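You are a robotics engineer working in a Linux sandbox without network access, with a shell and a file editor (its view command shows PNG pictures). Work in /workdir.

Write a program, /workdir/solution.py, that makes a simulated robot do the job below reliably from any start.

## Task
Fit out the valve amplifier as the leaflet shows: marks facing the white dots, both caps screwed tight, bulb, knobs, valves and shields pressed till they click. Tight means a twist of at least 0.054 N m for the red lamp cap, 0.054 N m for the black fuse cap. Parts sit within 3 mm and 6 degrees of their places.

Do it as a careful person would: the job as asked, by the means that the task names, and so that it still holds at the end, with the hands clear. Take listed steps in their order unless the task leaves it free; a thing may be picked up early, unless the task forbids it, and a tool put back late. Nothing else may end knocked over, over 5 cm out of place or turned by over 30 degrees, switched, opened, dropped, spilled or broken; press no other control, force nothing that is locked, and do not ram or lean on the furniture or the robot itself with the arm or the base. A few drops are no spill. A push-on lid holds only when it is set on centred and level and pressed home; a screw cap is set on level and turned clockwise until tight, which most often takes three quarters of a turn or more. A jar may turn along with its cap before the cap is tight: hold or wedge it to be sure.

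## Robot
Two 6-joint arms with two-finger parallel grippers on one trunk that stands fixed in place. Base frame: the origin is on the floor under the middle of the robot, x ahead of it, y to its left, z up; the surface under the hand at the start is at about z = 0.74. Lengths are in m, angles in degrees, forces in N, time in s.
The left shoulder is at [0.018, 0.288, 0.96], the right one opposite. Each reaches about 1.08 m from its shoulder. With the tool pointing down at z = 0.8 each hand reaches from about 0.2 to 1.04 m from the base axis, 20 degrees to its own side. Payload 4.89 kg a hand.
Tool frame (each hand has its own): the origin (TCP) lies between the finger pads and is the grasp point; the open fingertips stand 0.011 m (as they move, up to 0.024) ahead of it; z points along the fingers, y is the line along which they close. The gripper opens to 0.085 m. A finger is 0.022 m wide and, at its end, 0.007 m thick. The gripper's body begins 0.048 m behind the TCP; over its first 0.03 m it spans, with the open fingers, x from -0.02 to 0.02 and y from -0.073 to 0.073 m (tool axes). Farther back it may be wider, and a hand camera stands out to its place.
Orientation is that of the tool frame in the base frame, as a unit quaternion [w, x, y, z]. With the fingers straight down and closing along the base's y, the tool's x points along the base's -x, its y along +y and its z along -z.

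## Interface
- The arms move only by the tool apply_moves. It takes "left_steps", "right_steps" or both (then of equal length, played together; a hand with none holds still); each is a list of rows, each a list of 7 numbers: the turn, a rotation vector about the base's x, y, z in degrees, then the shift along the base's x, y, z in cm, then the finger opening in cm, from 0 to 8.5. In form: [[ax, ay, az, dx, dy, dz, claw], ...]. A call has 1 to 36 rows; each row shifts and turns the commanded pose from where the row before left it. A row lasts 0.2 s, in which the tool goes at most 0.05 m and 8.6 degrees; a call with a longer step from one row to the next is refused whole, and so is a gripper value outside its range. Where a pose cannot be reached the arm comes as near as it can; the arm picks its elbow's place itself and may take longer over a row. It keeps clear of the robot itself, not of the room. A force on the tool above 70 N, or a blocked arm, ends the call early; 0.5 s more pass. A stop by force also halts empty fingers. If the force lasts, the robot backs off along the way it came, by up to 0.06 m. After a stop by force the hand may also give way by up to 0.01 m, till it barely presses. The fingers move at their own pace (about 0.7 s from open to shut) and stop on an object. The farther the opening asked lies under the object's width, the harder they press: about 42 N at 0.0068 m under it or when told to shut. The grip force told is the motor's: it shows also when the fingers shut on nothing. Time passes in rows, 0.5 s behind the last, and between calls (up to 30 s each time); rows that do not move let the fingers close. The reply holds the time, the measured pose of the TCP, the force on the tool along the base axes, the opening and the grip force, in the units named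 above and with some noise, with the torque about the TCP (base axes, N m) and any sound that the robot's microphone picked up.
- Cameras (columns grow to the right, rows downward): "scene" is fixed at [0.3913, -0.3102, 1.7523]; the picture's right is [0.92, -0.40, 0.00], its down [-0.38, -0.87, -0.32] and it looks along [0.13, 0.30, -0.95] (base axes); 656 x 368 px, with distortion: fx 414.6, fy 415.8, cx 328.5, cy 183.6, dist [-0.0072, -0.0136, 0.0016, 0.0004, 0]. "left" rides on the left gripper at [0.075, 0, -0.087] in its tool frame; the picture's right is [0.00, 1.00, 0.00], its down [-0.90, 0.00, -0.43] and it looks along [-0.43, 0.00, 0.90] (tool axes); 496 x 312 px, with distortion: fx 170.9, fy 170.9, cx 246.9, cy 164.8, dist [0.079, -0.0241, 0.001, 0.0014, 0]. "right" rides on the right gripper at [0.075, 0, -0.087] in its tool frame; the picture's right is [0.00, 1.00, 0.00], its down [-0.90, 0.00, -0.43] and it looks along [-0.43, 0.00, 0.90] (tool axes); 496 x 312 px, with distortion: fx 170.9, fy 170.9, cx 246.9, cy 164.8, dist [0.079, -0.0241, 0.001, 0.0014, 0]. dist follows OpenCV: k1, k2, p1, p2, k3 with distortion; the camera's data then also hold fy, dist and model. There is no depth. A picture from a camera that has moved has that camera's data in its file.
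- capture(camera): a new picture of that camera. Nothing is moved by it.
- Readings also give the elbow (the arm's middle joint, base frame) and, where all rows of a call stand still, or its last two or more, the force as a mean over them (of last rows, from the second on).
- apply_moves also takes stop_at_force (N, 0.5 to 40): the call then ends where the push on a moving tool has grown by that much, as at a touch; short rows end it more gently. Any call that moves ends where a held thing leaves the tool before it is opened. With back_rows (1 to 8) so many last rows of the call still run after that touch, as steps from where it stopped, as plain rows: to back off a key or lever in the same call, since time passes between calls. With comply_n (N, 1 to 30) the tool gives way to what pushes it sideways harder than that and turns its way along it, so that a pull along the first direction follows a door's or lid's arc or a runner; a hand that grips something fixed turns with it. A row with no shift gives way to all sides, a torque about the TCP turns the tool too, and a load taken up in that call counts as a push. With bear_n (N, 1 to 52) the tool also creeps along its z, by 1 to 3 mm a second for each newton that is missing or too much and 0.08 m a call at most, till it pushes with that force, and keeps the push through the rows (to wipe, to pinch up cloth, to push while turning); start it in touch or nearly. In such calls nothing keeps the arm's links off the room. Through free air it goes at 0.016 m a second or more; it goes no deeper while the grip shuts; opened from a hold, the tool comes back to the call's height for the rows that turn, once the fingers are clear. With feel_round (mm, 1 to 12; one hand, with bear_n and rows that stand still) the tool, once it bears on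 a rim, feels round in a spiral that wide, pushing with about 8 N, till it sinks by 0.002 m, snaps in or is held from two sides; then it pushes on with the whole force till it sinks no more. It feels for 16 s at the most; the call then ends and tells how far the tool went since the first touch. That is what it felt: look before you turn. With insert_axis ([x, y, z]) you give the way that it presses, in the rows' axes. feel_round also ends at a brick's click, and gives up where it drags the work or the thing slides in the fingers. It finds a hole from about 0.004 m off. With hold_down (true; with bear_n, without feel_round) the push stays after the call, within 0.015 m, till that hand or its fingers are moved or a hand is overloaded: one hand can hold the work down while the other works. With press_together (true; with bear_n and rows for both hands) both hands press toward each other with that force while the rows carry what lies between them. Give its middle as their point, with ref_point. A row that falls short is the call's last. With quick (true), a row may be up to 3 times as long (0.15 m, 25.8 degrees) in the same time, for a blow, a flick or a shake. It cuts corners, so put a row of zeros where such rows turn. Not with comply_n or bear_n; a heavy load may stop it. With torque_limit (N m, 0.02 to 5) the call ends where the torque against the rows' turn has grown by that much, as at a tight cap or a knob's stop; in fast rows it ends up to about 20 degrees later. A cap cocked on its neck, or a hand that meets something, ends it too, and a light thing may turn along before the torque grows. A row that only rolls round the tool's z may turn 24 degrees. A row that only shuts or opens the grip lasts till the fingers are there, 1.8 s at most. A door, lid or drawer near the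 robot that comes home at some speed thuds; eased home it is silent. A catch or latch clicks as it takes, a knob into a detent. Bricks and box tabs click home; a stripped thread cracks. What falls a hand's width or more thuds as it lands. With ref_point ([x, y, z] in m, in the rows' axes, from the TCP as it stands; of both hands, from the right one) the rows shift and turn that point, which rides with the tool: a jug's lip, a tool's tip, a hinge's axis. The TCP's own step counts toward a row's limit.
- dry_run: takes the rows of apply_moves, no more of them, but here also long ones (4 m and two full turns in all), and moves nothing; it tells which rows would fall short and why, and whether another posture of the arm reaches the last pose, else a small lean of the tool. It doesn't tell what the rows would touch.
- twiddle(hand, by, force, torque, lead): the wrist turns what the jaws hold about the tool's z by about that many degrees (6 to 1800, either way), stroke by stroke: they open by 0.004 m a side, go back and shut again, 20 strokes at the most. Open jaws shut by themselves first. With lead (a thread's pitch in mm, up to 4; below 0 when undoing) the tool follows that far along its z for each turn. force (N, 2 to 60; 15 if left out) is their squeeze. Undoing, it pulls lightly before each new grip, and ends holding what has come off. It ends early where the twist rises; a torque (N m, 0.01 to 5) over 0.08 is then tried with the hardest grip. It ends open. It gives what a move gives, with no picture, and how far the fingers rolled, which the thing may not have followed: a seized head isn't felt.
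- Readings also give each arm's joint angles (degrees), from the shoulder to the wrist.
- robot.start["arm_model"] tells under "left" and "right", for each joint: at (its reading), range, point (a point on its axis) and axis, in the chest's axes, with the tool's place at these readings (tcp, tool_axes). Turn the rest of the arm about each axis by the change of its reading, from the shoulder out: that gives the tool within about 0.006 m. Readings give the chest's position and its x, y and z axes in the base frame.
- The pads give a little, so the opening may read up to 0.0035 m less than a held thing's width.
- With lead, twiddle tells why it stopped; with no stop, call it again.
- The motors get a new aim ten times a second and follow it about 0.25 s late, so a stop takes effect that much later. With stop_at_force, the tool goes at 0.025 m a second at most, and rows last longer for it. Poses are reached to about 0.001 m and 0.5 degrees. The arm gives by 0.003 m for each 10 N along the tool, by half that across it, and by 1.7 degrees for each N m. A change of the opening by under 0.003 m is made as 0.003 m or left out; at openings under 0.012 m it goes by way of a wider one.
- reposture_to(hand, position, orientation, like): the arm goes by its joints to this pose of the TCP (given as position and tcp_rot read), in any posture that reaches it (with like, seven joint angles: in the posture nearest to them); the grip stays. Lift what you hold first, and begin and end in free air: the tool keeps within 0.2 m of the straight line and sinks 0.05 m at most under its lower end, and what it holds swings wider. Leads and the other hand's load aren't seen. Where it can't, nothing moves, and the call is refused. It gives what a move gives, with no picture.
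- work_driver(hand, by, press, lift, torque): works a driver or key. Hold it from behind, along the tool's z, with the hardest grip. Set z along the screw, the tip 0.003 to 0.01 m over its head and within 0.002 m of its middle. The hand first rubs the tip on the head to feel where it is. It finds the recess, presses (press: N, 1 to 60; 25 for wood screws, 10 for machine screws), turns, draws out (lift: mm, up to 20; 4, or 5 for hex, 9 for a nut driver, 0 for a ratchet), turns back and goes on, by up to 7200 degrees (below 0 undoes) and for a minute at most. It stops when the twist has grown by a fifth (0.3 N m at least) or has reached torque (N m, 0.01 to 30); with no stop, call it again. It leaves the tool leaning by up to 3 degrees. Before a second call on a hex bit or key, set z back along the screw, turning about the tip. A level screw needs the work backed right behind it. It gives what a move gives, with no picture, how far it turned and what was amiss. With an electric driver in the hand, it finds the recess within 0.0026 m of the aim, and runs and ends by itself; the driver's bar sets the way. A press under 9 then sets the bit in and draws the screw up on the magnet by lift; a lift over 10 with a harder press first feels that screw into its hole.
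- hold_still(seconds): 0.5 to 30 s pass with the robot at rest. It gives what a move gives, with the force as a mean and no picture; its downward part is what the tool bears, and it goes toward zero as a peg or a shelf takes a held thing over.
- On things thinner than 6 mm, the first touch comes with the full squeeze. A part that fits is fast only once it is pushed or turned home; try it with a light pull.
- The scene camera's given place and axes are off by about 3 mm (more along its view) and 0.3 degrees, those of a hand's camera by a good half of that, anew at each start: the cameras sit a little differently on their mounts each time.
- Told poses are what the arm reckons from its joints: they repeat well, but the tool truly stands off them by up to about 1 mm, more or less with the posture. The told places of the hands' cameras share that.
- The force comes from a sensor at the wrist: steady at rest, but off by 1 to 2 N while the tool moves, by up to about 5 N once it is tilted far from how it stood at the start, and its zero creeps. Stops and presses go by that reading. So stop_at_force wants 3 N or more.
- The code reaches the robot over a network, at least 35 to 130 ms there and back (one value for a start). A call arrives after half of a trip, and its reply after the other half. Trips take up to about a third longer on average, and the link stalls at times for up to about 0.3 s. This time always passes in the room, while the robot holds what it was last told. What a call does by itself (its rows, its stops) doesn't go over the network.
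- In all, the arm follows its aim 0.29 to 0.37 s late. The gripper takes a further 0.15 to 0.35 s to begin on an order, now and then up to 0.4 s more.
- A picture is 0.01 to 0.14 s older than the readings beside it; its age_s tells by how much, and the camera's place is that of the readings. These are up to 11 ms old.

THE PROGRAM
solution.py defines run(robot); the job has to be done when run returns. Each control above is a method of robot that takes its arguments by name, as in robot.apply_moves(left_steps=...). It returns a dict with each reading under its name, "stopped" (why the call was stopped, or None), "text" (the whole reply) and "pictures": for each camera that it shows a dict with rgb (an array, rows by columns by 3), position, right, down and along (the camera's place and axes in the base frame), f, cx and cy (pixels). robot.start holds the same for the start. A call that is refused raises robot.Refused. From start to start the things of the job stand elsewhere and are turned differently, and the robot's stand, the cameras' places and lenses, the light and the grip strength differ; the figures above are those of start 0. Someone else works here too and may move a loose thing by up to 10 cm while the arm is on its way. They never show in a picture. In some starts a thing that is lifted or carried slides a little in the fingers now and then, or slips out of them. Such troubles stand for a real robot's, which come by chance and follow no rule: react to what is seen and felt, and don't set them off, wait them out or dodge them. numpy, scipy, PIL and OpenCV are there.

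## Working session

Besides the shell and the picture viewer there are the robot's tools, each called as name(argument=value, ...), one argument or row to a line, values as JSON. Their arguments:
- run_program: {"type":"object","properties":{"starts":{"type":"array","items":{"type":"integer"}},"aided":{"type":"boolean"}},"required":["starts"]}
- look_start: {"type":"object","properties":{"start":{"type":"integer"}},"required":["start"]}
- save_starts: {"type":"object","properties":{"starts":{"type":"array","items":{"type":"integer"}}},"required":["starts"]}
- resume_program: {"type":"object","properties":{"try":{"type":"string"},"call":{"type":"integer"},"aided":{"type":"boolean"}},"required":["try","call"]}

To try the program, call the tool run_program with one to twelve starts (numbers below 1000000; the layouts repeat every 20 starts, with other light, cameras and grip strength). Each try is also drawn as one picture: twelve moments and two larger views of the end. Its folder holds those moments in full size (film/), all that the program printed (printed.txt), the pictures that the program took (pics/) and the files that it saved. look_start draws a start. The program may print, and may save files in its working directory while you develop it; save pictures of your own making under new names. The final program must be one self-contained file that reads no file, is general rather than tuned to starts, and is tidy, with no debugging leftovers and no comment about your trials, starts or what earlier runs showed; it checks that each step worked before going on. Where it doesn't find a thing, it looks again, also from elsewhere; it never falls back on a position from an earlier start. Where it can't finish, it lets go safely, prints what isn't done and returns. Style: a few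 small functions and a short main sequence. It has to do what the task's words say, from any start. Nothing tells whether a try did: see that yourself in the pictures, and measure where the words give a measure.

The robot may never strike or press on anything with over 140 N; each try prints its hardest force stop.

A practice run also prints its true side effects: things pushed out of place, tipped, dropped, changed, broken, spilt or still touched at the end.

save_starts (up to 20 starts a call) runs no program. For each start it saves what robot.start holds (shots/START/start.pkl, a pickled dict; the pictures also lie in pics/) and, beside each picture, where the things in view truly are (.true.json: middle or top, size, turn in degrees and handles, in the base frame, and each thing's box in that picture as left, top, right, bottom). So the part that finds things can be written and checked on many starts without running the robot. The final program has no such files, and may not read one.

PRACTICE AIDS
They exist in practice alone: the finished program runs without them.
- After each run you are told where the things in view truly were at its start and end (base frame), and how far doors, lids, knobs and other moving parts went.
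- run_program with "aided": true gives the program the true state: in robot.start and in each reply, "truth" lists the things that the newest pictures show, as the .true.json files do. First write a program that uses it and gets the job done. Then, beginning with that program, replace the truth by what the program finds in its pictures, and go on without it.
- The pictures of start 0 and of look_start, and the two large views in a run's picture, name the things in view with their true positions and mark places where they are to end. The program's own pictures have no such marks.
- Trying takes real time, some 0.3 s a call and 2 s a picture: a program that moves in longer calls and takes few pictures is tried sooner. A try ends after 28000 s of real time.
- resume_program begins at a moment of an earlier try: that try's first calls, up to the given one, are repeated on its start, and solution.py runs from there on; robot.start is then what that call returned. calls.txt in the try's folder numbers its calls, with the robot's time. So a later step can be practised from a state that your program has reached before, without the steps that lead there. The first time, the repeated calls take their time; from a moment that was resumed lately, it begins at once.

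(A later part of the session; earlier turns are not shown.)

View /workdir/v/a.png

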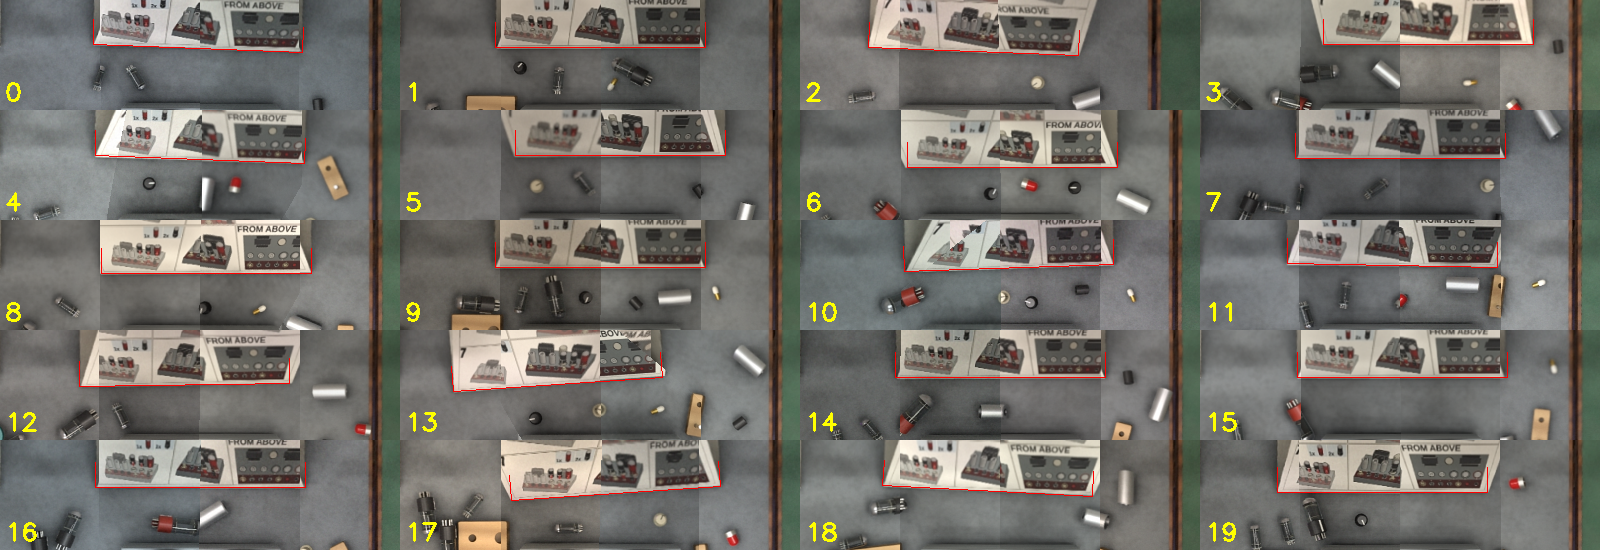

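run_program(
  starts=[0,1,7,11],
  aided=true,
)

```text
start 0: the program ran to its end; ended at 2224 s after 991 calls; force stops 0; side effects: none; picture: runs/013_start0/film.png
truly, at the start (base frame, m): mains fuse middle [0.547, -0.242, 0.761], turned -92.0 degrees; small valve middle [0.788, 0.139, 0.75], turned -149.0 degrees; valve shield middle [0.475, -0.303, 0.755], turned 75.0 degrees; small valve middle [0.708, 0.316, 0.75], turned 100.0 degrees; valve shield middle [0.686, -0.191, 0.755], turned 36.0 degrees; small valve middle [0.789, 0.214, 0.75], turned -21.0 degrees; valve shield middle [0.617, -0.321, 0.755], turned 116.0 degrees; power valve middle [0.507, 0.294, 0.755], turned -26.0 degrees; power valve middle [0.44, 0.018, 0.756], turned 106.0 degrees; rectifier valve middle [0.494, 0.195, 0.756], turned -141.0 degrees; cream amplifier knob middle [0.447, -0.078, 0.749], turned -25.0 degrees; black amplifier knob middle [0.646, 0.338, 0.749], turned -120.0 degrees; black amplifier knob middle [0.437, -0.235, 0.749], turned 157.0 degrees; black amplifier knob middle [0.44, 0.243, 0.749], turned 11.0 degrees; cream amplifier knob middle [0.502, -0.129, 0.749], turned -63.0 degrees; pilot bulb middle [0.567, -0.186, 0.745], turned 166.0 degrees
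truly, at the end (base frame, m): small valve middle [0.646, 0.043, 0.818], turned 168.0 degrees; valve shield middle [0.646, 0.089, 0.821], turned -106.0 degrees; valve shield middle [0.646, 0.042, 0.82], turned 165.0 degrees; small valve middle [0.647, 0.088, 0.818], turned 124.0 degrees; valve shield middle [0.646, 0.134, 0.819], turned 164.0 degrees; power valve middle [0.646, -0.01, 0.833], turned -91.0 degrees; power valve middle [0.647, -0.061, 0.833], turned -90.0 degrees; rectifier valve middle [0.646, -0.113, 0.839], turned -86.0 degrees; cream amplifier knob middle [0.59, 0.136, 0.802], turned -90.0 degrees; black amplifier knob middle [0.59, 0.094, 0.802], turned -90.0 degrees; black amplifier knob middle [0.59, 0.052, 0.802], turned -87.0 degrees; black amplifier knob middle [0.59, 0.01, 0.802], turned -90.0 degrees; cream amplifier knob middle [0.59, -0.032, 0.802], turned -74.0 degrees; pilot bulb middle [0.59, -0.075, 0.804], turned 133.0 degrees; red lamp cap middle [0.515, -0.155, 0.75], turned 166.0 degrees; black fuse cap middle [0.59, -0.118, 0.815], turned 100.0 degrees
bulb: the bulb is not in the fingers
fuse cap: the fuse cap is the wrong way round
lamp cap: the lamp cap does not go in
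lamp cap: the lamp cap does not go in
lamp cap: the lamp cap does not go in
lamp cap: the lamp cap does not go in
lamp cap: the lamp cap does not go in
cream knob: the fingers met something on their way to the cream knob
shield: the shield is the wrong way round
Not done: lamp cap

start 1: the program ran to its end; ended at 3568 s after 1449 calls; force stops 0; side effects: none; picture: runs/013_start1/film.png
truly, at the start (base frame, m): mains fuse middle [0.519, -0.29, 0.761], turned -78.0 degrees; small valve middle [0.529, 0.201, 0.75], turned 105.0 degrees; valve shield middle [0.379, 0.001, 0.755], turned 168.0 degrees; small valve middle [0.737, -0.005, 0.75], turned -5.0 degrees; valve shield middle [0.397, -0.154, 0.755], turned 98.0 degrees; small valve middle [0.405, 0.163, 0.75], turned 117.0 degrees; valve shield middle [0.462, -0.159, 0.755], turned 140.0 degrees; power valve middle [0.658, 0.234, 0.756], turned 22.0 degrees; power valve middle [0.752, -0.154, 0.756], turned -9.0 degrees; rectifier valve middle [0.419, 0.082, 0.756], turned -4.0 degrees; cream amplifier knob middle [0.459, -0.338, 0.749], turned 126.0 degrees; black amplifier knob middle [0.761, 0.071, 0.749], turned -133.0 degrees; black amplifier knob middle [0.42, -0.096, 0.749], turned 69.0 degrees; black amplifier knob middle [0.448, -0.239, 0.749], turned -114.0 degrees; cream amplifier knob middle [0.462, 0.007, 0.749], turned 5.0 degrees; pilot bulb middle [0.728, -0.115, 0.745], turned -112.0 degrees
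truly, at the end (base frame, m): mains fuse middle [0.54, -0.218, 0.806], turned -100.0 degrees; small valve middle [0.596, -0.012, 0.818], turned -125.0 degrees; valve shield middle [0.596, 0.034, 0.82], turned -164.0 degrees; small valve middle [0.619, 0.023, 0.8], turned 145.0 degrees; valve shield middle [0.416, 0.038, 0.755], turned 2.0 degrees; valve shield middle [0.596, -0.012, 0.82], turned -165.0 degrees; power valve middle [0.596, -0.161, 0.833], turned -89.0 degrees; power valve middle [0.597, -0.11, 0.833], turned -89.0 degrees; rectifier valve middle [0.598, -0.214, 0.839], turned -90.0 degrees; cream amplifier knob middle [0.54, 0.036, 0.802], turned -81.0 degrees; black amplifier knob middle [0.54, -0.006, 0.802], turned -91.0 degrees; black amplifier knob middle [0.54, -0.09, 0.802], turned -90.0 degrees; black amplifier knob middle [0.54, -0.048, 0.802], turned -89.0 degrees; cream amplifier knob middle [0.54, -0.132, 0.802], turned -89.0 degrees; pilot bulb middle [0.725, -0.117, 0.745], turned -124.0 degrees; red lamp cap middle [0.54, -0.175, 0.81], turned 104.0 degrees
bulb: the bulb is not in the fingers
bulb: the bulb is not in the fingers
bulb: the bulb is not in the fingers
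bulb: the bulb is not in the fingers
bulb: the bulb is not in the fingers
fuse cap: the arm was stopped on its way
fuse cap: the fuse cap is the wrong way round
fuse cap: the fuse cap is not in the fingers
fuse cap: the fuse cap is not in the fingers
fuse cap: the fuse cap is not in the fingers
lamp cap: the lamp cap does not go in
small valve: the small valve does not go in
small valve: the small valve does not go in
small valve: the small valve did not click
small valve: the small valve is not in its seat
small valve: the small valve does not go in
small valve: the small valve does not go in
small valve: the small valve is not in the fingers
small valve: the small valve is not in the fingers
small valve: the small valve is not in the fingers
small valve: the small valve is not in the fingers
small valve: the small valve is not in the fingers
shield: the shield is the wrong way round
shield: the shield is the wrong way round
shield: the shield does not go in
shield: the shield does not go in
shield: the shield does not go in
shield: the shield does not go in
shield: the shield does not go in
Not done: bulb, fuse cap, small valve, shield

start 7: the program ran to its end; ended at 3134 s after 1343 calls; force stops 0; side effects: none; picture: runs/013_start7/film.png
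truly, at the start (base frame, m): small valve middle [0.704, 0.364, 0.75], turned 81.0 degrees; valve shield middle [0.419, -0.148, 0.755], turned 96.0 degrees; small valve middle [0.725, 0.312, 0.75], turned -9.0 degrees; valve shield middle [0.44, -0.032, 0.755], turned -26.0 degrees; small valve middle [0.74, 0.161, 0.75], turned -54.0 degrees; valve shield middle [0.863, -0.185, 0.755], turned 136.0 degrees; power valve middle [0.695, 0.42, 0.756], turned 156.0 degrees; power valve middle [0.442, 0.269, 0.756], turned -100.0 degrees; rectifier valve middle [0.408, 0.367, 0.756], turned -128.0 degrees; cream amplifier knob middle [0.747, -0.061, 0.749], turned -176.0 degrees; black amplifier knob middle [0.386, 0.074, 0.749], turned -28.0 degrees; black amplifier knob middle [0.403, 0.204, 0.749], turned -70.0 degrees; black amplifier knob middle [0.45, 0.139, 0.749], turned 18.0 degrees; cream amplifier knob middle [0.369, 0.274, 0.749], turned -88.0 degrees; pilot bulb middle [0.559, -0.09, 0.745], turned -99.0 degrees; red lamp cap middle [0.458, 0.071, 0.75], turned -46.0 degrees
truly, at the end (base frame, m): small valve middle [0.644, 0.142, 0.8], turned 91.0 degrees; valve shield middle [0.596, 0.234, 0.819], turned -171.0 degrees; valve shield middle [0.596, 0.188, 0.821], turned 131.0 degrees; small valve middle [0.596, 0.189, 0.818], turned 174.0 degrees; valve shield middle [0.594, 0.147, 0.828], turned -164.0 degrees; power valve middle [0.596, 0.039, 0.833], turned -88.0 degrees; power valve middle [0.597, 0.091, 0.833], turned -88.0 degrees; rectifier valve middle [0.596, -0.014, 0.839], turned -90.0 degrees; cream amplifier knob middle [0.54, 0.236, 0.802], turned -90.0 degrees; black amplifier knob middle [0.54, 0.11, 0.802], turned -90.0 degrees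; black amplifier knob middle [0.54, 0.152, 0.802], turned -90.0 degrees; black amplifier knob middle [0.54, 0.194, 0.802], turned -90.0 degrees; cream amplifier knob middle [0.54, 0.068, 0.802], turned -90.0 degrees; red lamp cap middle [0.54, 0.025, 0.81], turned 96.0 degrees; black fuse cap middle [0.54, -0.018, 0.815], turned 99.0 degrees; brown flat box inner wall middle [0.413, 0.72, 0.741], turned to -0.0 degrees (shut 90.0, open 0.0)
truly, parts that move: brown flat box inner wall turns from 90 (shut) to 0 (open) degrees: -0 at the start, -0 to -0 on the way, -0 at the end
fuse cap: the fuse cap is the wrong way round
fuse cap: the fuse cap is not in its seat
fuse cap: no fuse cap could be picked up
fuse cap: no fuse cap could be picked up
fuse cap: no fuse cap could be picked up
small valve: the small valve did not click
small valve: the small valve did not click
small valve: the small valve is not in its seat
small valve: the small valve is not in the fingers
small valve: the small valve is not in the fingers
shield: the shield does not go in
shield: the shield stands 6 mm too high
shield: the shield stands 6 mm too high
shield: the shield stands 6 mm too high
shield: the shield stands 6 mm too high
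power valve: the power valve is not in the fingers
Not done: fuse cap, small valve, shield

start 11: the program ran to its end; ended at 6619 s after 2480 calls; force stops 0; side effects: none; picture: runs/013_start11/film.png
truly, at the start (base frame, m): small valve middle [0.797, 0.119, 0.75], turned -8.0 degrees; valve shield middle [0.629, -0.195, 0.755], turned -146.0 degrees; small valve middle [0.492, 0.34, 0.75], turned -135.0 degrees; valve shield middle [0.815, -0.113, 0.755], turned -168.0 degrees; small valve middle [0.757, 0.193, 0.75], turned -163.0 degrees; valve shield middle [0.489, -0.082, 0.755], turned 125.0 degrees; power valve middle [0.64, 0.356, 0.755], turned 30.0 degrees; power valve middle [0.692, 0.341, 0.755], turned 16.0 degrees; rectifier valve middle [0.466, 0.228, 0.757], turned 129.0 degrees; cream amplifier knob middle [0.503, 0.023, 0.749], turned -72.0 degrees; black amplifier knob middle [0.493, 0.109, 0.749], turned -110.0 degrees; black amplifier knob middle [0.688, -0.3, 0.749], turned -109.0 degrees; black amplifier knob middle [0.442, 0.034, 0.749], turned 100.0 degrees; cream amplifier knob middle [0.547, 0.347, 0.749], turned 86.0 degrees; pilot bulb middle [0.819, -0.268, 0.745], turned -170.0 degrees; red lamp cap middle [0.784, 0.007, 0.75], turned 48.0 degrees
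truly, at the end (base frame, m): mains fuse middle [0.506, -0.191, 0.743], turned 4.0 degrees; small valve middle [0.658, 0.068, 0.801], turned -80.0 degrees; valve shield middle [0.646, 0.134, 0.821], turned -110.0 degrees; small valve middle [0.617, 0.18, 0.75], turned -96.0 degrees; valve shield middle [0.646, 0.042, 0.82], turned -39.0 degrees; small valve middle [0.609, 0.086, 0.8], turned -24.0 degrees; valve shield middle [0.536, -0.223, 0.755], turned -156.0 degrees; power valve middle [0.647, -0.01, 0.833], turned -88.0 degrees; power valve middle [0.646, -0.061, 0.832], turned -92.0 degrees; rectifier valve middle [0.647, -0.114, 0.839], turned -93.0 degrees; cream amplifier knob middle [0.59, 0.136, 0.802], turned -86.0 degrees; black amplifier knob middle [0.59, 0.094, 0.802], turned -90.0 degrees; black amplifier knob middle [0.59, 0.052, 0.802], turned -89.0 degrees; black amplifier knob middle [0.438, 0.036, 0.749], turned 101.0 degrees; cream amplifier knob middle [0.59, -0.032, 0.802], turned -90.0 degrees; red lamp cap middle [0.59, -0.075, 0.81], turned 105.0 degrees
fuse: the fuse does not go in
fuse: no fuse could be picked up
fuse: no fuse could be picked up
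fuse: no fuse could be picked up
fuse: no fuse could be picked up
bulb: the arm was stopped on its way
fuse cap: the fuse cap is not in its seat
fuse cap: the fuse cap is not in the fingers
fuse cap: no fuse cap could be picked up
fuse cap: the fuse cap is not in the fingers
fuse cap: the fuse cap is not in the fingers
black knob: no black knob could be picked up
black knob: no black knob could be picked up
black knob: no black knob could be picked up
black knob: no black knob could be picked up
black knob: a place cannot be looked at
small valve: the small valve does not go in
small valve: the small valve does not go in
small valve: the small valve does not go in
small valve: the small valve did not click
small valve: the small valve did not click
small valve: the small valve does not go in
small valve: the small valve does not go in
small valve: the small valve is not in its seat
small valve: the small valve is not in the fingers
small valve: the small valve is not in its seat
small valve: the fingers met something on their way to the small valve
small valve: the small valve is not in the fingers
small valve: the small valve is not in the fingers
small valve: the small valve is not in the fingers
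small valve: the small valve is not in the fingers
shield: the shield does not go in
shield: the shield does not go in
shield: the shield does not go in
shield: the shield does not go in
shield: the shield does not go in
Not done: fuse, fuse cap, black knob, small valve, small valve, small valve, shield
```

```bash
cd /workdir; grep -v '^  #' runs/013_start0/log.txt | cut -c1-220
```

```text
CAL left [0.647  0.0101 0.0494] [ 0.  -1.3  1.5] [-0.18 -0.11  0.06]
CAL right [0.6452 0.0114 0.1346] [1.4 0.3 0.7] [-0.3  -0.05 -0.08]
INSPECT 1 fuse [ 0.546 -0.242] h0 fit0.65 wood -> fuse [ 0.546 -0.241] h0 fit0.95 wood err[-1.   1.3] yaw-92.0
SURVEY 18 weak: []
FIT 0 fuse call 52 t 124.5
PICK right fuse [ 0.546 -0.241] h0 fit0.95 wood yaw22 tilt0 open21.2
HELD fuse 6.2 [ 0.9 -0.  44.1]
SET fuse r in12.0 touch[ 0.4 -0.6 -0.1]
TIPS fuse touch -1.1 
DONE fuse
FIT 1 bulb call 80 t 168.4
INSPECT 2 bulb [ 0.565 -0.186] h67 fit0.94 -> bulb [ 0.566 -0.184] h67 fit0.93 err[-1.2  1.5] yaw166.0
PICK right bulb [ 0.566 -0.184] h67 fit0.93 yaw67 tilt0 open25.0
HELD bulb 10.1 [13.5 -0.  21.1]
LAY bulb
INSPECT 3 bulb [0.486 0.1  ] h180 fit0.93 -> bulb [0.486 0.102] h181 fit0.93 err[-0.5  0.5] yaw-79.0
PICK right bulb [0.486 0.102] h181 fit0.93 yaw181 tilt45 open25.0
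SAYS bulb: the bulb is not in the fingers call 106
SURVEY 17 weak: []
INSPECT 4 bulb [0.497 0.102] h179 fit0.92 -> bulb [0.497 0.102] h179 fit0.92 err[ 1.4 -0.5] yaw-88.0
PICK left bulb [0.497 0.102] h179 fit0.92 yaw179 tilt38 open25.0
HELD bulb 10.1 [10.1 -0.  37. ]
SET bulb l in7.0 touch[ 0.  -0.2  1.8] bear6[ 0.1 -0.3  1.6]
TIPS bulb touch 1.4 
TIPS bulb bear15 0.1 *
DONE bulb
FIT 2 fuse cap call 167 t 356.3
INSPECT 5 fuse cap [ 0.739 -0.227] h5 fit0.87 -> fuse cap [ 0.738 -0.226] h7 fit0.88
PICK right fuse cap [ 0.738 -0.226] h7 fit0.88 yaw7 tilt0 open33.0
HELD fuse cap 19.5 [10.6  0.  15.9]
LAY fuse cap
INSPECT 6 fuse cap [0.488 0.1  ] h180 fit0.88 -> fuse cap [0.489 0.101] h181 fit0.92
PICK right fuse cap [0.489 0.101] h181 fit0.92 yaw181 tilt45 open33.0
HELD fuse cap 19.5 [ 8.6  0.  31.9]
SET fuse cap r in7.0 touch[ 0.4 -0.1 17. ]
SAYS fuse cap: the fuse cap is the wrong way round call 198
LAY fuse cap
INSPECT 7 fuse cap [0.468 0.116] h-45 fit0.92 -> fuse cap [0.469 0.116] h315 fit0.91
PICK right fuse cap [0.469 0.116] h315 fit0.91 yaw315 tilt38 open33.0
HELD fuse cap 19.5 [10.1  0.  29. ]
SET fuse cap r in7.0 touch[-0.5  0.8  2.8]
TIPS fuse cap touch -2.5 
DONE fuse cap
FIT 3 lamp cap call 244 t 595.9
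INSPECT 8 lamp cap [ 0.503 -0.079] h271 fit0.95 -> lamp cap [ 0.503 -0.079] h273 fit0.94 err[-0.   1.1] yaw0.0
PICK right lamp cap [ 0.503 -0.079] h273 fit0.94 yaw273 tilt0 open36.0
HELD lamp cap 22.2 [14.  -0.  14.2]
LAY lamp cap
INSPECT 9 lamp cap [0.488 0.1  ] h180 fit0.94 -> lamp cap [0.485 0.103] h179 fit0.95 err[-0.5  1.2] yaw-91.0
PICK right lamp cap [0.485 0.103] h179 fit0.95 yaw179 tilt45 open36.0
HELD lamp cap 19.1 [13.4 -0.  34.9]
SET lamp cap r in6.0 touch[-0.2 -0.9 10. ]
SAYS lamp cap: the lamp cap does not go in call 278
LAY lamp cap
INSPECT 10 lamp cap [0.488 0.1  ] h180 fit0.95 -> lamp cap [0.489 0.101] h173 fit0.95 err[-0.3  1. ] yaw-94.0
PICK right lamp cap [0.489 0.101] h173 fit0.95 yaw173 tilt45 open36.0
HELD lamp cap 19.1 [13.8 -0.  34.2]
SET lamp cap r in6.0 touch[ 0.3  0.3 10.4]
SAYS lamp cap: the lamp cap does not go in call 303
LAY lamp cap
INSPECT 11 lamp cap [0.488 0.1  ] h180 fit0.95 -> lamp cap [0.49  0.104] h177 fit0.95 err[0.3 0.9] yaw-92.0
PICK right lamp cap [0.49  0.104] h177 fit0.95 yaw177 tilt45 open36.0
HELD lamp cap 18.7 [13.3  0.  34.8]
SET lamp cap r in6.0 touch[-0.4 -0.7 11.2]
SAYS lamp cap: the lamp cap does not go in call 326
LAY lamp cap
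INSPECT 12 lamp cap [0.488 0.1  ] h180 fit0.95 -> lamp cap [0.489 0.102] h177 fit0.95 err[-0.6  1.3] yaw-93.0
PICK right lamp cap [0.489 0.102] h177 fit0.95 yaw177 tilt45 open36.0
HELD lamp cap 19.5 [13.8 -0.  34.5]
SET lamp cap r in6.0 touch[ 0.6 -1.2 10.3]
SAYS lamp cap: the lamp cap does not go in call 348
LAY lamp cap
INSPECT 13 lamp cap [0.488 0.1  ] h180 fit0.95 -> lamp cap [0.49  0.101] h177 fit0.95 err[0.3 1. ] yaw-96.0
PICK right lamp cap [0.49  0.101] h177 fit0.95 yaw177 tilt45 open36.0
HELD lamp cap 19.1 [14.1 -0.  34.8]
SET lamp cap r in6.0 touch[-0.6  0.  10.7]
SAYS lamp cap: the lamp cap does not go in call 371
FAILED lamp cap
FIT 4 cream knob call 371 t 903.0
INSPECT 14 cream knob [ 0.5   -0.127] h351 fit0.79 -> cream knob [ 0.501 -0.127] h27 fit0.91 err[-0.8  2. ] yaw-63.0 markerr 0
PICK right cream knob [ 0.501 -0.127] h27 fit0.91 yaw5 tilt0 open33.3
SAYS cream knob: the fingers met something on their way to the cream knob call 378
LAY lamp cap
INSPECT 15 lamp cap [0.488 0.1  ] h180 fit0.95 -> 
INSPECT 16 cream knob [ 0.446 -0.077] h351 fit0.75 -> cream knob [ 0.446 -0.076] h65 fit0.91 err[-1.4  1.8] yaw-25.0 markerr 0
PICK right cream knob [ 0.446 -0.076] h65 fit0.91 yaw-2 tilt0 open33.3
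HELD cream knob 18.3 [-0.1 -0.  30.7]
SET cream knob r in7.3 touch[ 0.5 -0.   9.7] bear24[ 0.8 -0.1 -0.1]*
DONE cream knob
FIT 5 cream knob call 405 t 970.6
INSPECT 17 cream knob [ 0.497 -0.124] h351 fit0.81 -> cream knob [ 0.5   -0.125] h10 fit0.80 err[-2.3  3.9] yaw-63.0 markerr -17
PICK right cream knob [ 0.5   -0.125] h10 fit0.80 yaw-57 tilt0 open33.3
HELD cream knob 18.7 [ 0.1  0.  30.4]
SET cream knob r in7.3 touch[-0.   0.  12.1] bear24[ 0.2 -0.2 11.8] feel24[-0.7  3.3 -0.1]*
DONE cream knob
FIT 6 black knob call 424 t 1004.9
INSPECT 18 black knob [0.646 0.338] h351 fit0.89 -> black knob [0.647 0.338] h-30 fit0.90 err[1.  0.5] yaw-120.0 markerr 0
PICK left black knob [0.647 0.338] h-30 fit0.90 yaw-7 tilt0 open33.3
HELD black knob 18.3 [-0.  -0.  30.4]
SET black knob l in7.3 touch[0.3 0.  9.1] bear24[0.1 0.4 0.1]*
DONE black knob
FIT 7 black knob call 444 t 1042.6
INSPECT 19 black knob [ 0.437 -0.236] h351 fit0.88 -> black knob [ 0.436 -0.234] h-114 fit0.92 err[-1.1  1.5] yaw157.0 markerr -1
PICK right black knob [ 0.436 -0.234] h-114 fit0.92 yaw-1 tilt0 open33.3
HELD black knob 18.3 [ 0.4  0.  31.3]
SET black knob r in7.3 touch[-0.6  0.4 11.7] bear24[-0.5  1.8 10.8] feel24[ 0.9 -0.8  3.7]
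TIPS black knob touch 0.9 
TIPS black knob bear15 0.4 
TIPS black knob bear22 -0.4 *
DONE black knob
FIT 8 black knob call 477 t 1105.5
INSPECT 20 black knob [0.442 0.245] h351 fit0.87 -> black knob [0.441 0.243] h101 fit0.92 err[0.6 0.5] yaw11.0 markerr 0
PICK left black knob [0.441 0.243] h101 fit0.92 yaw-11 tilt0 open33.3
HELD black knob 18.3 [-0.   0.  29.4]
SET black knob l in7.3 touch[ 0.   0.1 10.7] bear24[-1.  -0.   0.1]*
DONE black knob
FIT 9 small valve call 493 t 1142.2
INSPECT 21 small valve [0.789 0.215] h159 fit0.89 -> small valve [0.791 0.214] h339 fit0.85 err[2.4 0.4] yaw-21.0
INSPECT 22 small valve [0.709 0.315] h97 fit0.80 -> small valve [0.709 0.317] h97 fit0.81 err[1.  0.9] yaw100.0
PICK left small valve [0.709 0.317] h97 fit0.81 yaw97 tilt45 open34.8
HELD small valve 20.7 [19.9  0.  42.6]
SET small valve l in2.8 touch[ 0.3 -0.2  9.9] bear17[ 0.5 -0.2  5.8] feel17[ 0.3 -0.3  3. ]*
DONE small valve
FIT 10 small valve call 509 t 1187.9
INSPECT 23 small valve [0.791 0.214] h339 fit0.85 -> small valve [0.791 0.214] h339 fit0.84 err[2.2 0.4] yaw-21.0
PICK left small valve [0.791 0.214] h339 fit0.84 yaw339 tilt0 open34.8
HELD small valve 20.7 [26.6 -0.  14.8]
LAY small valve
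INSPECT 24 small valve [ 0.492 -0.04 ] h135 fit0.84 -> small valve [ 0.493 -0.042] h315 fit0.83 err[2.4 0.2] yaw-135.0
PICK left small valve [ 0.493 -0.042] h315 fit0.83 yaw315 tilt0 open34.8
HELD small valve 20.3 [26.4  0.  14.6]
LAY small valve
INSPECT 25 small valve [ 0.492 -0.04 ] h135 fit0.83 -> small valve [ 0.495 -0.04 ] h315 fit0.85 err[2.1 0. ] yaw45.0
PICK left small valve [ 0.495 -0.04 ] h315 fit0.85 yaw315 tilt0 open34.8
HELD small valve 20.7 [26.1 -0.  15.2]
LAY small valve
INSPECT 26 small valve [ 0.492 -0.04 ] h135 fit0.85 -> small valve [ 0.495 -0.042] h315 fit0.84 err[ 2.2 -0.1] yaw-134.0
PICK left small valve [ 0.495 -0.042] h315 fit0.84 yaw315 tilt0 open34.8
HELD small valve 20.3 [26.6  0.  14.9]
LAY small valve
INSPECT 27 small valve [ 0.492 -0.04 ] h135 fit0.84 -> small valve [ 0.495 -0.04 ] h315 fit0.86 err[ 2.2 -0.2] yaw45.0
PICK left small valve [ 0.495 -0.04 ] h315 fit0.86 yaw315 tilt0 open34.8
HELD small valve 20.7 [25.5  0.  15.8]
LAY small valve
INSPECT 28 small valve [ 0.492 -0.04 ] h135 fit0.86 -> small valve [ 0.486 -0.046] h135 fit0.84 err[0.4 1.5] yaw-135.0
PICK left small valve [ 0.486 -0.046] h135 fit0.84 yaw135 tilt45 open34.8
HELD small valve 20.7 [20.7  0.  42.3]
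SET small valve l in2.8 touch[0.3 0.2 8.4] bear17[ 0.4 -0.1  5.5] feel17[0.8 0.  2.7]*
DONE small valve
FIT 11 small valve call 604 t 1406.6
INSPECT 29 small valve [0.79  0.139] h33 fit0.82 -> small valve [0.79 0.14] h31 fit0.81 err[2.3 0.7] yaw-149.0
PICK left small valve [0.79 0.14] h31 fit0.81 yaw31 tilt0 open34.8
HELD small valve 20.7 [26.2  0.  15.1]
LAY small valve
INSPECT 30 small valve [ 0.492 -0.04 ] h135 fit0.81 -> small valve [ 0.496 -0.041] h315 fit0.85 err[2.  0.6] yaw45.0
PICK left small valve [ 0.496 -0.041] h315 fit0.85 yaw315 tilt0 open34.8
HELD small valve 20.3 [26.7 -0.  14.6]
LAY small valve
INSPECT 31 small valve [ 0.492 -0.04 ] h135 fit0.85 -> small valve [ 0.496 -0.04 ] h315 fit0.83 err[ 2.  -0.1] yaw-135.0
PICK left small valve [ 0.496 -0.04 ] h315 fit0.83 yaw315 tilt0 open34.8
HELD small valve 20.3 [26.5 -0.  14.8]
LAY small valve
INSPECT 32 small valve [ 0.492 -0.04 ] h135 fit0.83 -> small valve [ 0.494 -0.041] h315 fit0.87 err[1.8 0.3] yaw45.0
PICK left small valve [ 0.494 -0.041] h315 fit0.87 yaw315 tilt0 open34.8
HELD small valve 20.3 [26.9 -0.  15.2]
LAY small valve
INSPECT 33 small valve [ 0.492 -0.04 ] h135 fit0.87 -> small valve [ 0.492 -0.04 ] h135 fit0.81 err[1.2 1.6] yaw-135.0
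PICK left small valve [ 0.492 -0.04 ] h135 fit0.81 yaw135 tilt45 open34.8
HELD small valve 20.3 [20.1  0.  42.6]
SET small valve l in2.8 touch[ 0.1 -0.2  8.6] bear17[0.1 0.1 5.2] feel17[0.5 0.1 2.4]*
DONE small valve
FIT 12 shield call 683 t 1584.6
INSPECT 34 shield [ 0.617 -0.318] h13 fit0.80 -> shield [ 0.618 -0.316] h11 fit0.79 err[1.3 4.6] yaw116.0
PICK right shield [ 0.618 -0.316] h11 fit0.79 yaw11 tilt45 open42.6
HELD shield 29.3 [28.  0. 44.]
SET shield r in4.5 touch[-0.2  0.  56.9]
SAYS shield: the shield is the wrong way round call 700
LAY shield
INSPECT 35 shield [ 0.472 -0.056] h90 fit0.79 -> shield [ 0.465 -0.052] h89 fit0.90 err[-2.9  0.9] yaw180.0
PICK right shield [ 0.465 -0.052] h89 fit0.90 yaw89 tilt38 open36.6
HELD shield 28.1 [27.8 -0.  37.1]
SET shield r in4.5 touch[ 0.7 -1.1  3.8] bear6[ 0.7 -1.   1.9]
TIPS shield touch 0.6 
TIPS shield bear15 0.2 
TIPS shield bear22 -1.0 *
DONE shield
FIT 13 shield call 734 t 1693.0
INSPECT 36 shield [ 0.475 -0.301] h153 fit0.87 -> shield [ 0.474 -0.3  ] h153 fit0.86 err[-1.1  2.7] yaw75.0
PICK right shield [ 0.474 -0.3  ] h153 fit0.86 yaw153 tilt0 open42.6
HELD shield 28.5 [29.9  0.  20.7]
LAY shield
INSPECT 37 shield [ 0.492 -0.04 ] h-90 fit0.86 -> 
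INSPECT 38 shield [ 0.469 -0.036] h91 fit0.91 -> shield [ 0.47  -0.033] h269 fit0.89 err[-2.1  3.2] yaw-180.0
PICK right shield [ 0.47  -0.033] h269 fit0.89 yaw269 tilt45 open42.6
HELD shield 28.5 [28.   0.  43.8]
SET shield r in4.5 touch[ 0.6 -0.5  3. ] bear6[ 0.8 -0.9 -2.6]
DONE shield
FIT 14 shield call 773 t 1788.9
INSPECT 39 shield [ 0.687 -0.192] h113 fit0.83 -> shield [ 0.683 -0.19 ] h113 fit0.86 err[-2.8  1. ] yaw36.0
PICK right shield [ 0.683 -0.19 ] h113 fit0.86 yaw113 tilt0 open42.6
HELD shield 28.9 [28.7  0.  10.4]
LAY shield
INSPECT 40 shield [ 0.492 -0.042] h135 fit0.86 -> shield [ 0.491 -0.047] h135 fit0.88 err[ 0.9 -0.4] yaw-135.0
PICK right shield [ 0.491 -0.047] h135 fit0.88 yaw135 tilt45 open42.6
HELD shield 28.1 [28.3 -0.  44. ]
SET shield r in4.5 touch[ 0.8 -1.   0. ] bear6[ 0.9 -0.6 -0.5]
TIPS shield touch 0.6 
TIPS shield bear15 0.0 
TIPS shield bear22 -0.9 *
DONE shield
FIT 15 rectifier call 815 t 1878.0
INSPECT 41 rectifier [0.493 0.197] h309 fit0.88 -> rectifier [0.492 0.199] h311 fit0.90 err[-1.8  3.9] yaw-141.0
PICK left rectifier [0.492 0.199] h311 fit0.90 yaw311 tilt0 open46.6
HELD rectifier 31.6 [24.  0.  8.]
LAY rectifier
INSPECT 42 rectifier [0.476 0.118] h135 fit0.90 -> rectifier [0.478 0.121] h133 fit0.91 err[ 3.6 -3.4] yaw43.0
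INSPECT 43 rectifier [0.478 0.121] h133 fit0.91 -> rectifier [0.476 0.121] h133 fit0.90 err[ 2.  -2.5] yaw43.0
PICK right rectifier [0.476 0.121] h133 fit0.90 yaw133 tilt45 open46.6
HELD rectifier 32.4 [44.5  0.  58.2]
SET rectifier r in9.7 touch[ 0.5 -1.2  8.5] bear6[ 0.5 -1.1  6.5]
STRIPE 44 None [(-168.0, 2)]
STRIPE 45 188.5 [(-78.0, 2)]
STRIPE 46 179.9 [(-86.0, 2)]
STRIPE 47 182.3 [(-86.0, 2)]
TIPS rectifier bear15 -25.7 
TIPS rectifier bear22 -30.3 *
DONE rectifier
FIT 16 power valve call 877 t 2000.7
INSPECT 48 power valve [0.438 0.018] h15 fit0.73 -> power valve [0.439 0.017] h19 fit0.75 err[-1.1 -0.6] yaw106.0
PICK left power valve [0.439 0.017] h19 fit0.75 yaw19 tilt38 open46.0
HELD power valve 28.9 [46.4  0.  48.3]
SET power valve l in9.7 touch[-0.2  0.1 11.7] bear6[-0.3  0.2  9.9] feel6[ 0.2 -0.3  6.9]
STRIPE 49 None [(135.0, 1)]
STRIPE 50 None [(-135.0, 1)]
STRIPE 51 -134.5 [(-46.0, 1)]
STRIPE 52 179.1 [(-91.0, 0)]
STRIPE 53 -180.9 [(-90.0, 1)]
TIPS power valve bear15 -20.8 
TIPS power valve bear22 -25.1 *
DONE power valve
FIT 17 power valve call 931 t 2103.7
INSPECT 54 power valve [0.509 0.295] h257 fit0.83 -> power valve [0.509 0.296] h257 fit0.79 err[1.9 1.8] yaw-26.0
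PICK left power valve [0.509 0.296] h257 fit0.79 yaw257 tilt7 open46.0
HELD power valve 31.6 [40.4  0.5 25.1]
LAY power valve
INSPECT 55 power valve [0.49  0.016] h-135 fit0.79 -> power valve [0.489 0.015] h223 fit0.77 err[1.7 0.5] yaw-57.0
PICK left power valve [0.489 0.015] h223 fit0.77 yaw223 tilt45 open46.0
HELD power valve 28.9 [42.3 -0.  55.1]
SET power valve l in9.7 touch[-0.  -0.9 11.8] bear6[ 0.1 -0.8 10.2] feel6[ 0.2 -0.9  7.4]
STRIPE 56 None [(155.0, 1)]
STRIPE 57 -205.9 [(-115.0, 1)]
STRIPE 58 -177.7 [(-89.0, 0)]
STRIPE 59 -181.5 [(-91.0, 1)]
TIPS power valve bear15 -19.4 
TIPS power valve bear22 -24.1 *
DONE power valve
SAYS Not done: lamp cap call 991
```

```bash
cd /workdir && for s in 1 7 11; do echo == $s; grep -v '^  #' runs/013_start$s/log.txt | grep -E '^(CAL|SET|SAYS|TIPS (small|fuse|lamp)|FAILED)' | grep -v 'SAYS.*\(go in\|way round\)' | cut -c1-170; done
```

```text
== 1
CAL left [ 0.5955 -0.0907  0.0068] [-0.5 -0.4 -0.8] [0.01 0.02 0.15]
CAL right [ 0.5965 -0.0906 -0.0758] [ 1.2 -2.3 -2. ] [-0.23  0.06  0.04]
SET fuse r in12.0 touch[ 0.4  0.  -0.3]
TIPS fuse touch -1.1 
SAYS bulb: the bulb is not in the fingers call 92
SAYS bulb: the bulb is not in the fingers call 131
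SAYS bulb: the bulb is not in the fingers call 170
SAYS bulb: the bulb is not in the fingers call 205
SAYS bulb: the bulb is not in the fingers call 242
FAILED bulb
SAYS fuse cap: the arm was stopped on its way call 243
SET fuse cap r in7.0 touch[ 0.3  0.5 17.3]
SAYS fuse cap: the fuse cap is not in the fingers call 282
SAYS fuse cap: the fuse cap is not in the fingers call 326
SAYS fuse cap: the fuse cap is not in the fingers call 370
FAILED fuse cap
SET lamp cap r in6.0 free[ -15.  -135.    59.1]
SET lamp cap r in6.0 touch[-0.5  0.3  5.1]
TIPS lamp cap touch 1.9 
SET cream knob r in7.3 touch[-0.2 -0.1 12. ] bear24[ 2.7 -1.   8.1] feel24[-0.2  0.   4.8]
SET cream knob l in7.3 touch[-0.1 -0.  11.6] bear24[ 0.6  0.5 -0.3]*
SET black knob l in7.3 touch[-0.   0.7 10.6] bear24[ 0.8  1.2 -0.1]*
SET black knob r in7.3 touch[-0.2  0.3  9.6] bear24[-0.3  0.7 -0.5]*
SET black knob r in7.3 touch[-0.4  0.3 10.9] bear24[-0.6  0.4 -0.4]*
SET small valve r in2.8 touch[-0.7  0.3  6.3] bear17[-0.3  0.6  5.2] feel17[0.2 0.6 4.6] feel17[5.1 0.2 4.3]
SET small valve r in2.8 touch[-1.   0.6  8. ] bear17[-0.8  0.9  3.7] feel17[-5.7 -0.3  4. ] feel17[-6.5  1.3  3.3]
SET small valve r in2.8 touch[-0.8 -0.   7.5] bear17[-0.8  0.1  3.3] feel17[-0.6  0.3  0.4]*
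SET small valve r in2.8 touch[-0.6 -0.2  7.3] bear17[-1.   0.3  3.1] feel17[-1.2  0.   3.2] feel17[3.8 0.2 2.4]
TIPS small valve touch 3.7 
TIPS small valve bear15 3.0 
TIPS small valve bear22 2.4 
TIPS small valve bear30 1.2 
SAYS small valve: the small valve did not click call 682
TIPS small valve free -4.3 
SAYS small valve: the small valve is not in its seat call 695
SET small valve l in2.8 touch[0.5 0.9 9.5] bear17[0.4 0.8 5.5] feel17[-2.6  0.9  5.1] feel17[-2.2  1.1  5. ]
SET small valve l in2.8 touch[0.7 1.1 7.8] bear17[0.9 0.8 4.5] feel17[-0.6  0.8  4.6] feel17[-5.3  0.8  3.5]
SET small valve l in2.8 touch[0.5 0.5 9.5] bear17[0.5 0.4 5.1] feel17[1.9 0.5 1.8]*
SAYS small valve: the small valve is not in the fingers call 800
SAYS small valve: the small valve is not in the fingers call 844
SAYS small valve: the small valve is not in the fingers call 890
SAYS small valve: the small valve is not in the fingers call 936
SAYS small valve: the small valve is not in the fingers call 980
FAILED small valve
SET shield l in4.5 touch[ 0.  -0.8 53.6]
SET shield l in4.5 touch[0.1 0.6 3. ] bear6[ 0.3  0.7 -1.2]
SET shield r in4.5 touch[ 0.4  1.3 51.3]
SET shield r in4.5 touch[-0.7  0.3  3.6] bear6[-0.8  0.5 -1. ]
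SET shield r in4.5 touch[ 0.8 -0.   5.7] bear6[ 0.6 -0.   5.5] feel6[ 1.2 -2.9  5.2] feel6[2.4 2.6 5.3]
SET shield r in4.5 touch[-0.4 -0.5  6.3] bear6[-0.6 -0.5  6.2] feel6[ 0.  -2.8  6.1] feel6[2.8 2.  6.1]
SET shield r in4.5 touch[0.6 0.  5.5] bear6[0.5 0.  5.5] feel6[ 1.2 -2.5  5.6] feel6[3.7 2.2 5.3]
SET shield r in4.5 touch[ 0.4 -0.2  5.9] bear6[ 0.4 -0.2  6. ] feel6[ 0.8 -3.3  6. ] feel6[2.7 1.6 5.8]
SET shield r in4.5 touch[ 0.7 -0.5  5.9] bear6[ 0.7 -0.6  5.9] feel6[ 1.4 -3.4  5.4] feel6[3.1 1.8 5.4]
FAILED shield
SET rectifier r in9.7 touch[-0.3  0.6  4.9] bear6[-0.3  0.7  5.1]
SET power valve l in9.7 touch[0.4 1.1 7.8] bear6[0.4 1.  7.7]
SET power valve r in9.7 touch[-0.2  0.4  8.9] bear6[-0.1  0.4  7.3]
SAYS Not done: bulb, fuse cap, small valve, shield call 1449
== 7
CAL left [ 0.5957  0.1093 -0.0948] [ 2.5 -1.8 -2.2] [-0.11 -0.12 -0.2 ]
CAL right [ 0.5968  0.1104 -0.0292] [-0.5  0.2  1.2] [-0.08  0.13 -0.05]
SET fuse r in12.0 touch[ 0.3 -0.8 -0.2]
TIPS fuse touch -0.8 
SET bulb r in7.0 touch[-0.2  0.  10.8] bear6[-0.2  0.  10.7] feel6[ 1.8 -0.8  0.8]
SET fuse cap r in7.0 touch[-0.3  0.5 15.7]
SET fuse cap r in7.0 touch[-0.4 -0.9  0.7]
TIPS fuse cap free -2.7 
SAYS fuse cap: the fuse cap is not in its seat call 199
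SAYS fuse cap: no fuse cap could be picked up call 262
SAYS fuse cap: no fuse cap could be picked up call 322
SAYS fuse cap: no fuse cap could be picked up call 382
FAILED fuse cap
SET lamp cap l in6.0 touch[ 0.3 -0.4  5. ]
TIPS lamp cap touch 2.1 
SET cream knob r in7.3 touch[ 0.  -0.4  1.1] bear24[-0.3 -0.3 -1.9]*
SET cream knob l in7.3 touch[0.6 0.1 1. ] bear24[ 0.8  0.3 -1.4]*
SET black knob l in7.3 touch[-0.2 -0.1  1.3] bear24[-0.3  0.  -0.4]*
SET black knob l in7.3 touch[ 0.  -0.3  1.3] bear24[ 0.4 -0.1 -1.5]*
SET black knob l in7.3 touch[ 0.2 -0.3  1.3] bear24[-0.1 -0.1 -0.7]*
SET small valve l in2.8 touch[-0.3 -0.2  8.5] bear17[-0.3 -0.4  4.4] feel17[-2.5  0.8  3.8] feel17[-0.1  0.2  1.1]
TIPS small valve touch 3.7 
TIPS small valve bear15 2.5 
TIPS small valve bear22 -0.7 *
SET small valve l in2.8 touch[ 0.  -0.2  7.7] bear17[-0.3 -0.1  3.4] feel17[-1.3  0.5  2.7]
TIPS small valve touch 4.2 
TIPS small valve bear15 2.6 
TIPS small valve bear22 0.1 *
SET small valve l in2.8 touch[-0.5 -0.4  7.7] bear17[-0.6 -0.2  4.7] feel17[-1.2  0.6  3.8] feel17[4.2 0.2 0.8]
TIPS small valve touch 3.9 
TIPS small valve bear15 2.8 
TIPS small valve bear22 2.3 
TIPS small valve bear30 1.4 
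SAYS small valve: the small valve did not click call 766
TIPS small valve touch 3.9 
TIPS small valve bear15 2.8 
TIPS small valve bear22 2.1 
TIPS small valve bear30 1.3 
SAYS small valve: the small valve did not click call 782
TIPS small valve free -4.0 
SAYS small valve: the small valve is not in its seat call 795
SAYS small valve: the small valve is not in the fingers call 853
SAYS small valve: the small valve is not in the fingers call 906
FAILED small valve
SET shield r in4.5 touch[-0.1 -0.6  1.3] bear6[ 0.  -0.5  1.3]
SET shield l in4.5 free[ 0.5  0.5 -2.3] bear6[ 0.5  0.4 -2.7]
SET shield r in4.5 touch[ 0.   0.3 19.3] bear6[ 0.1  0.4 19.2] feel6[-0.  -0.2  6.3] feel6[4.7 1.  4.9]
SET shield r in4.5 touch[0.  0.1 6.2] bear6[-0.   0.2  6.1] feel6[3.1 1.2 5.3] feel6[-2.1  4.7  3. ]
SAYS shield: the shield stands 6 mm too high call 1070
SAYS shield: the shield stands 6 mm too high call 1086
SAYS shield: the shield stands 6 mm too high call 1102
SAYS shield: the shield stands 6 mm too high call 1113
FAILED shield
SET rectifier l in9.7 touch[-0.5 -0.1  6.1] bear6[-0.5 -0.1  4.6]
SAYS power valve: the power valve is not in the fingers call 1168
SET power valve l in9.7 touch[ 0.1 -0.2  7.6] bear6[ 0.1 -0.2  7.6]
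SET power valve r in9.7 touch[ 0.  -0.9 10.7] bear6[-0.1 -1.   9.8] feel6[ 0.3 -1.3  6.4]
SAYS Not done: fuse cap, small valve, shield call 1343
== 11
CAL left [0.6449 0.0098 0.0216] [ 1.1 -0.6 -2.2] [-0.13 -0.07  0.04]
CAL right [0.6451 0.0083 0.0074] [0.7 0.1 2.2] [-0.4   0.11  0.14]
SET fuse r in12.0 touch[ 0.1  0.4 17.8]
SAYS fuse: no fuse could be picked up call 143
SAYS fuse: no fuse could be picked up call 213
SAYS fuse: no fuse could be picked up call 283
SAYS fuse: no fuse could be picked up call 353
FAILED fuse
SET bulb r in7.0
SAYS bulb: the arm was stopped on its way call 366
SET bulb r in7.0 touch[0.7 0.8 8.5] bear6[0.3 0.9 0. ]
SET fuse cap r in7.0 touch[0.2 1.6 1.7]
TIPS fuse cap free -3.1 
SAYS fuse cap: the fuse cap is not in its seat call 464
SAYS fuse cap: the fuse cap is not in the fingers call 595
SAYS fuse cap: no fuse cap could be picked up call 715
SAYS fuse cap: the fuse cap is not in the fingers call 776
SAYS fuse cap: the fuse cap is not in the fingers call 899
FAILED fuse cap
SET lamp cap r in6.0 touch[-0.4  1.4  5.8]
TIPS lamp cap touch 1.9 
SET cream knob l in7.3 touch[ 1.  -1.  11.9] bear24[ 1.5 -0.7  4.8]
SET cream knob l in7.3 touch[ 0.3 -0.1  1.1] bear24[ 0.4 -0.2 -0.5]*
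SET black knob l in7.3 touch[ 0.5 -0.3  9.9] bear24[ 0.3 -0.5 -0.2]*
SET black knob r in7.3 touch[ 0.8 -0.3  9.4] bear24[ 0.8 -0.7 -0.2]*
SAYS black knob: no black knob could be picked up call 1132
SAYS black knob: no black knob could be picked up call 1240
SAYS black knob: no black knob could be picked up call 1360
SAYS black knob: no black knob could be picked up call 1470
SAYS black knob: a place cannot be looked at call 1556
FAILED black knob
SET small valve l in2.8 touch[ 1.2 -0.2  4.9] bear17[ 1.5 -0.1  4.9] feel17[ 1.6 -0.1  3.4] feel17[ 1.7 -0.9  2.9]
SET small valve l in2.8 touch[ 0.3 -0.5  7.2] bear17[ 0.7 -0.4  6.5] feel17[-0.9  0.4  5. ] feel17[-0.4  0.2  4.6]
SET small valve l in2.8 touch[ 0.5 -0.8  8.1] bear17[ 0.4 -0.6  5. ] feel17[-1.3  0.4  4.7] feel17[-8.1  0.2  3.2]
SET small valve l in2.8 touch[0.7 0.1 8. ] bear17[ 0.3 -0.2  4.8] feel17[-0.2  0.5  4.1] feel17[-3.7 -0.   1.6]
TIPS small valve touch 4.0 
TIPS small valve bear15 3.5 
TIPS small valve bear22 2.7 
TIPS small valve bear30 1.9 
SAYS small valve: the small valve did not click call 1686
TIPS small valve touch 3.8 
TIPS small valve bear15 3.1 
TIPS small valve bear22 2.4 
TIPS small valve bear30 1.9 
SAYS small valve: the small valve did not click call 1700
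FAILED small valve
SET small valve l in2.8 touch[0.7 0.  6.4] bear17[0.9 0.  6.4] feel17[ 1.7 -0.5  4.7] feel17[ 0.8 -0.9  3.7]
SET small valve l in2.8 touch[ 0.3 -0.4  5.6] bear17[ 0.4 -0.4  5.6] feel17[-2.3 -0.3  3.9] feel17[-1.1  0.5  3.4]
SET small valve l in2.8 touch[ 0.3 -0.3  6.4] bear17[ 0.6 -0.2  6.3] feel17[-0.5  0.2  4.3] feel17[-4.9  0.3  2.7]
TIPS small valve free -4.3 
SAYS small valve: the small valve is not in its seat call 1899
SAYS small valve: the small valve is not in the fingers call 1918
SET small valve l in2.8 touch[ 0.4 -0.1  7.8] bear17[2.6 0.1 4.4] feel17[ 8.7 -0.9 -4.4]
TIPS small valve free -4.0 
SAYS small valve: the small valve is not in its seat call 1977
FAILED small valve
SAYS small valve: the fingers met something on their way to the small valve call 1983
SAYS small valve: the small valve is not in the fingers call 1997
SAYS small valve: the small valve is not in the fingers call 2014
SAYS small valve: the small valve is not in the fingers call 2032
SAYS small valve: the small valve is not in the fingers call 2050
FAILED small valve
SET shield l in4.5 touch[-0.  -0.1 19.3] bear6[-0.   0.  19.2] feel6[-2.  -0.5  6.8] feel6[ 0.1 -0.5  0.1]
SET shield r in4.5 touch[-0.4  0.5 33.2] bear6[ 0.4  0.3 28.4] feel6[ 2.2 -2.5 28.3] feel6[-4.1 -2.7 28.7]
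SET shield r in4.5 touch[-0.6  0.6 13.6] bear6[-0.8  1.8  9.9] feel6[-0.5 10.5  7.9] feel6[ 1.6 15.2  7.5]
SET shield r in4.5 touch[-0.4  1.2 11.6] bear6[-0.1  1.3  8.1] feel6[ 0.3 10.   7.8] feel6[-0.6 15.2  7.3]
SET shield r in4.5 touch[ 0.1  1.3 11.1] bear6[0.5 0.5 7.7] feel6[-0.4 10.3  7.2] feel6[-1.  15.6  6.9]
SET shield r in4.5 touch[-0.5  1.  11.7] bear6[-0.1  0.9  8. ] feel6[0.1 9.5 7.4] feel6[ 2.3 14.8  7.2]
FAILED shield
SET shield r in4.5 touch[-0.2  0.5  1.5] bear6[ 0.5  0.8 -2.4]
SET rectifier r in9.7 touch[0.1 0.6 7.5] bear6[0.  0.5 5.9]
SET power valve l in9.7 touch[0.4 0.2 7.8] bear6[0.4 0.  7.2]
SET power valve l in9.7 touch[ 0.4 -0.5  8.2] bear6[ 0.6 -0.4  7. ]
SAYS Not done: fuse, fuse cap, black knob, small valve, small valve, small valve, shield call 2480
```

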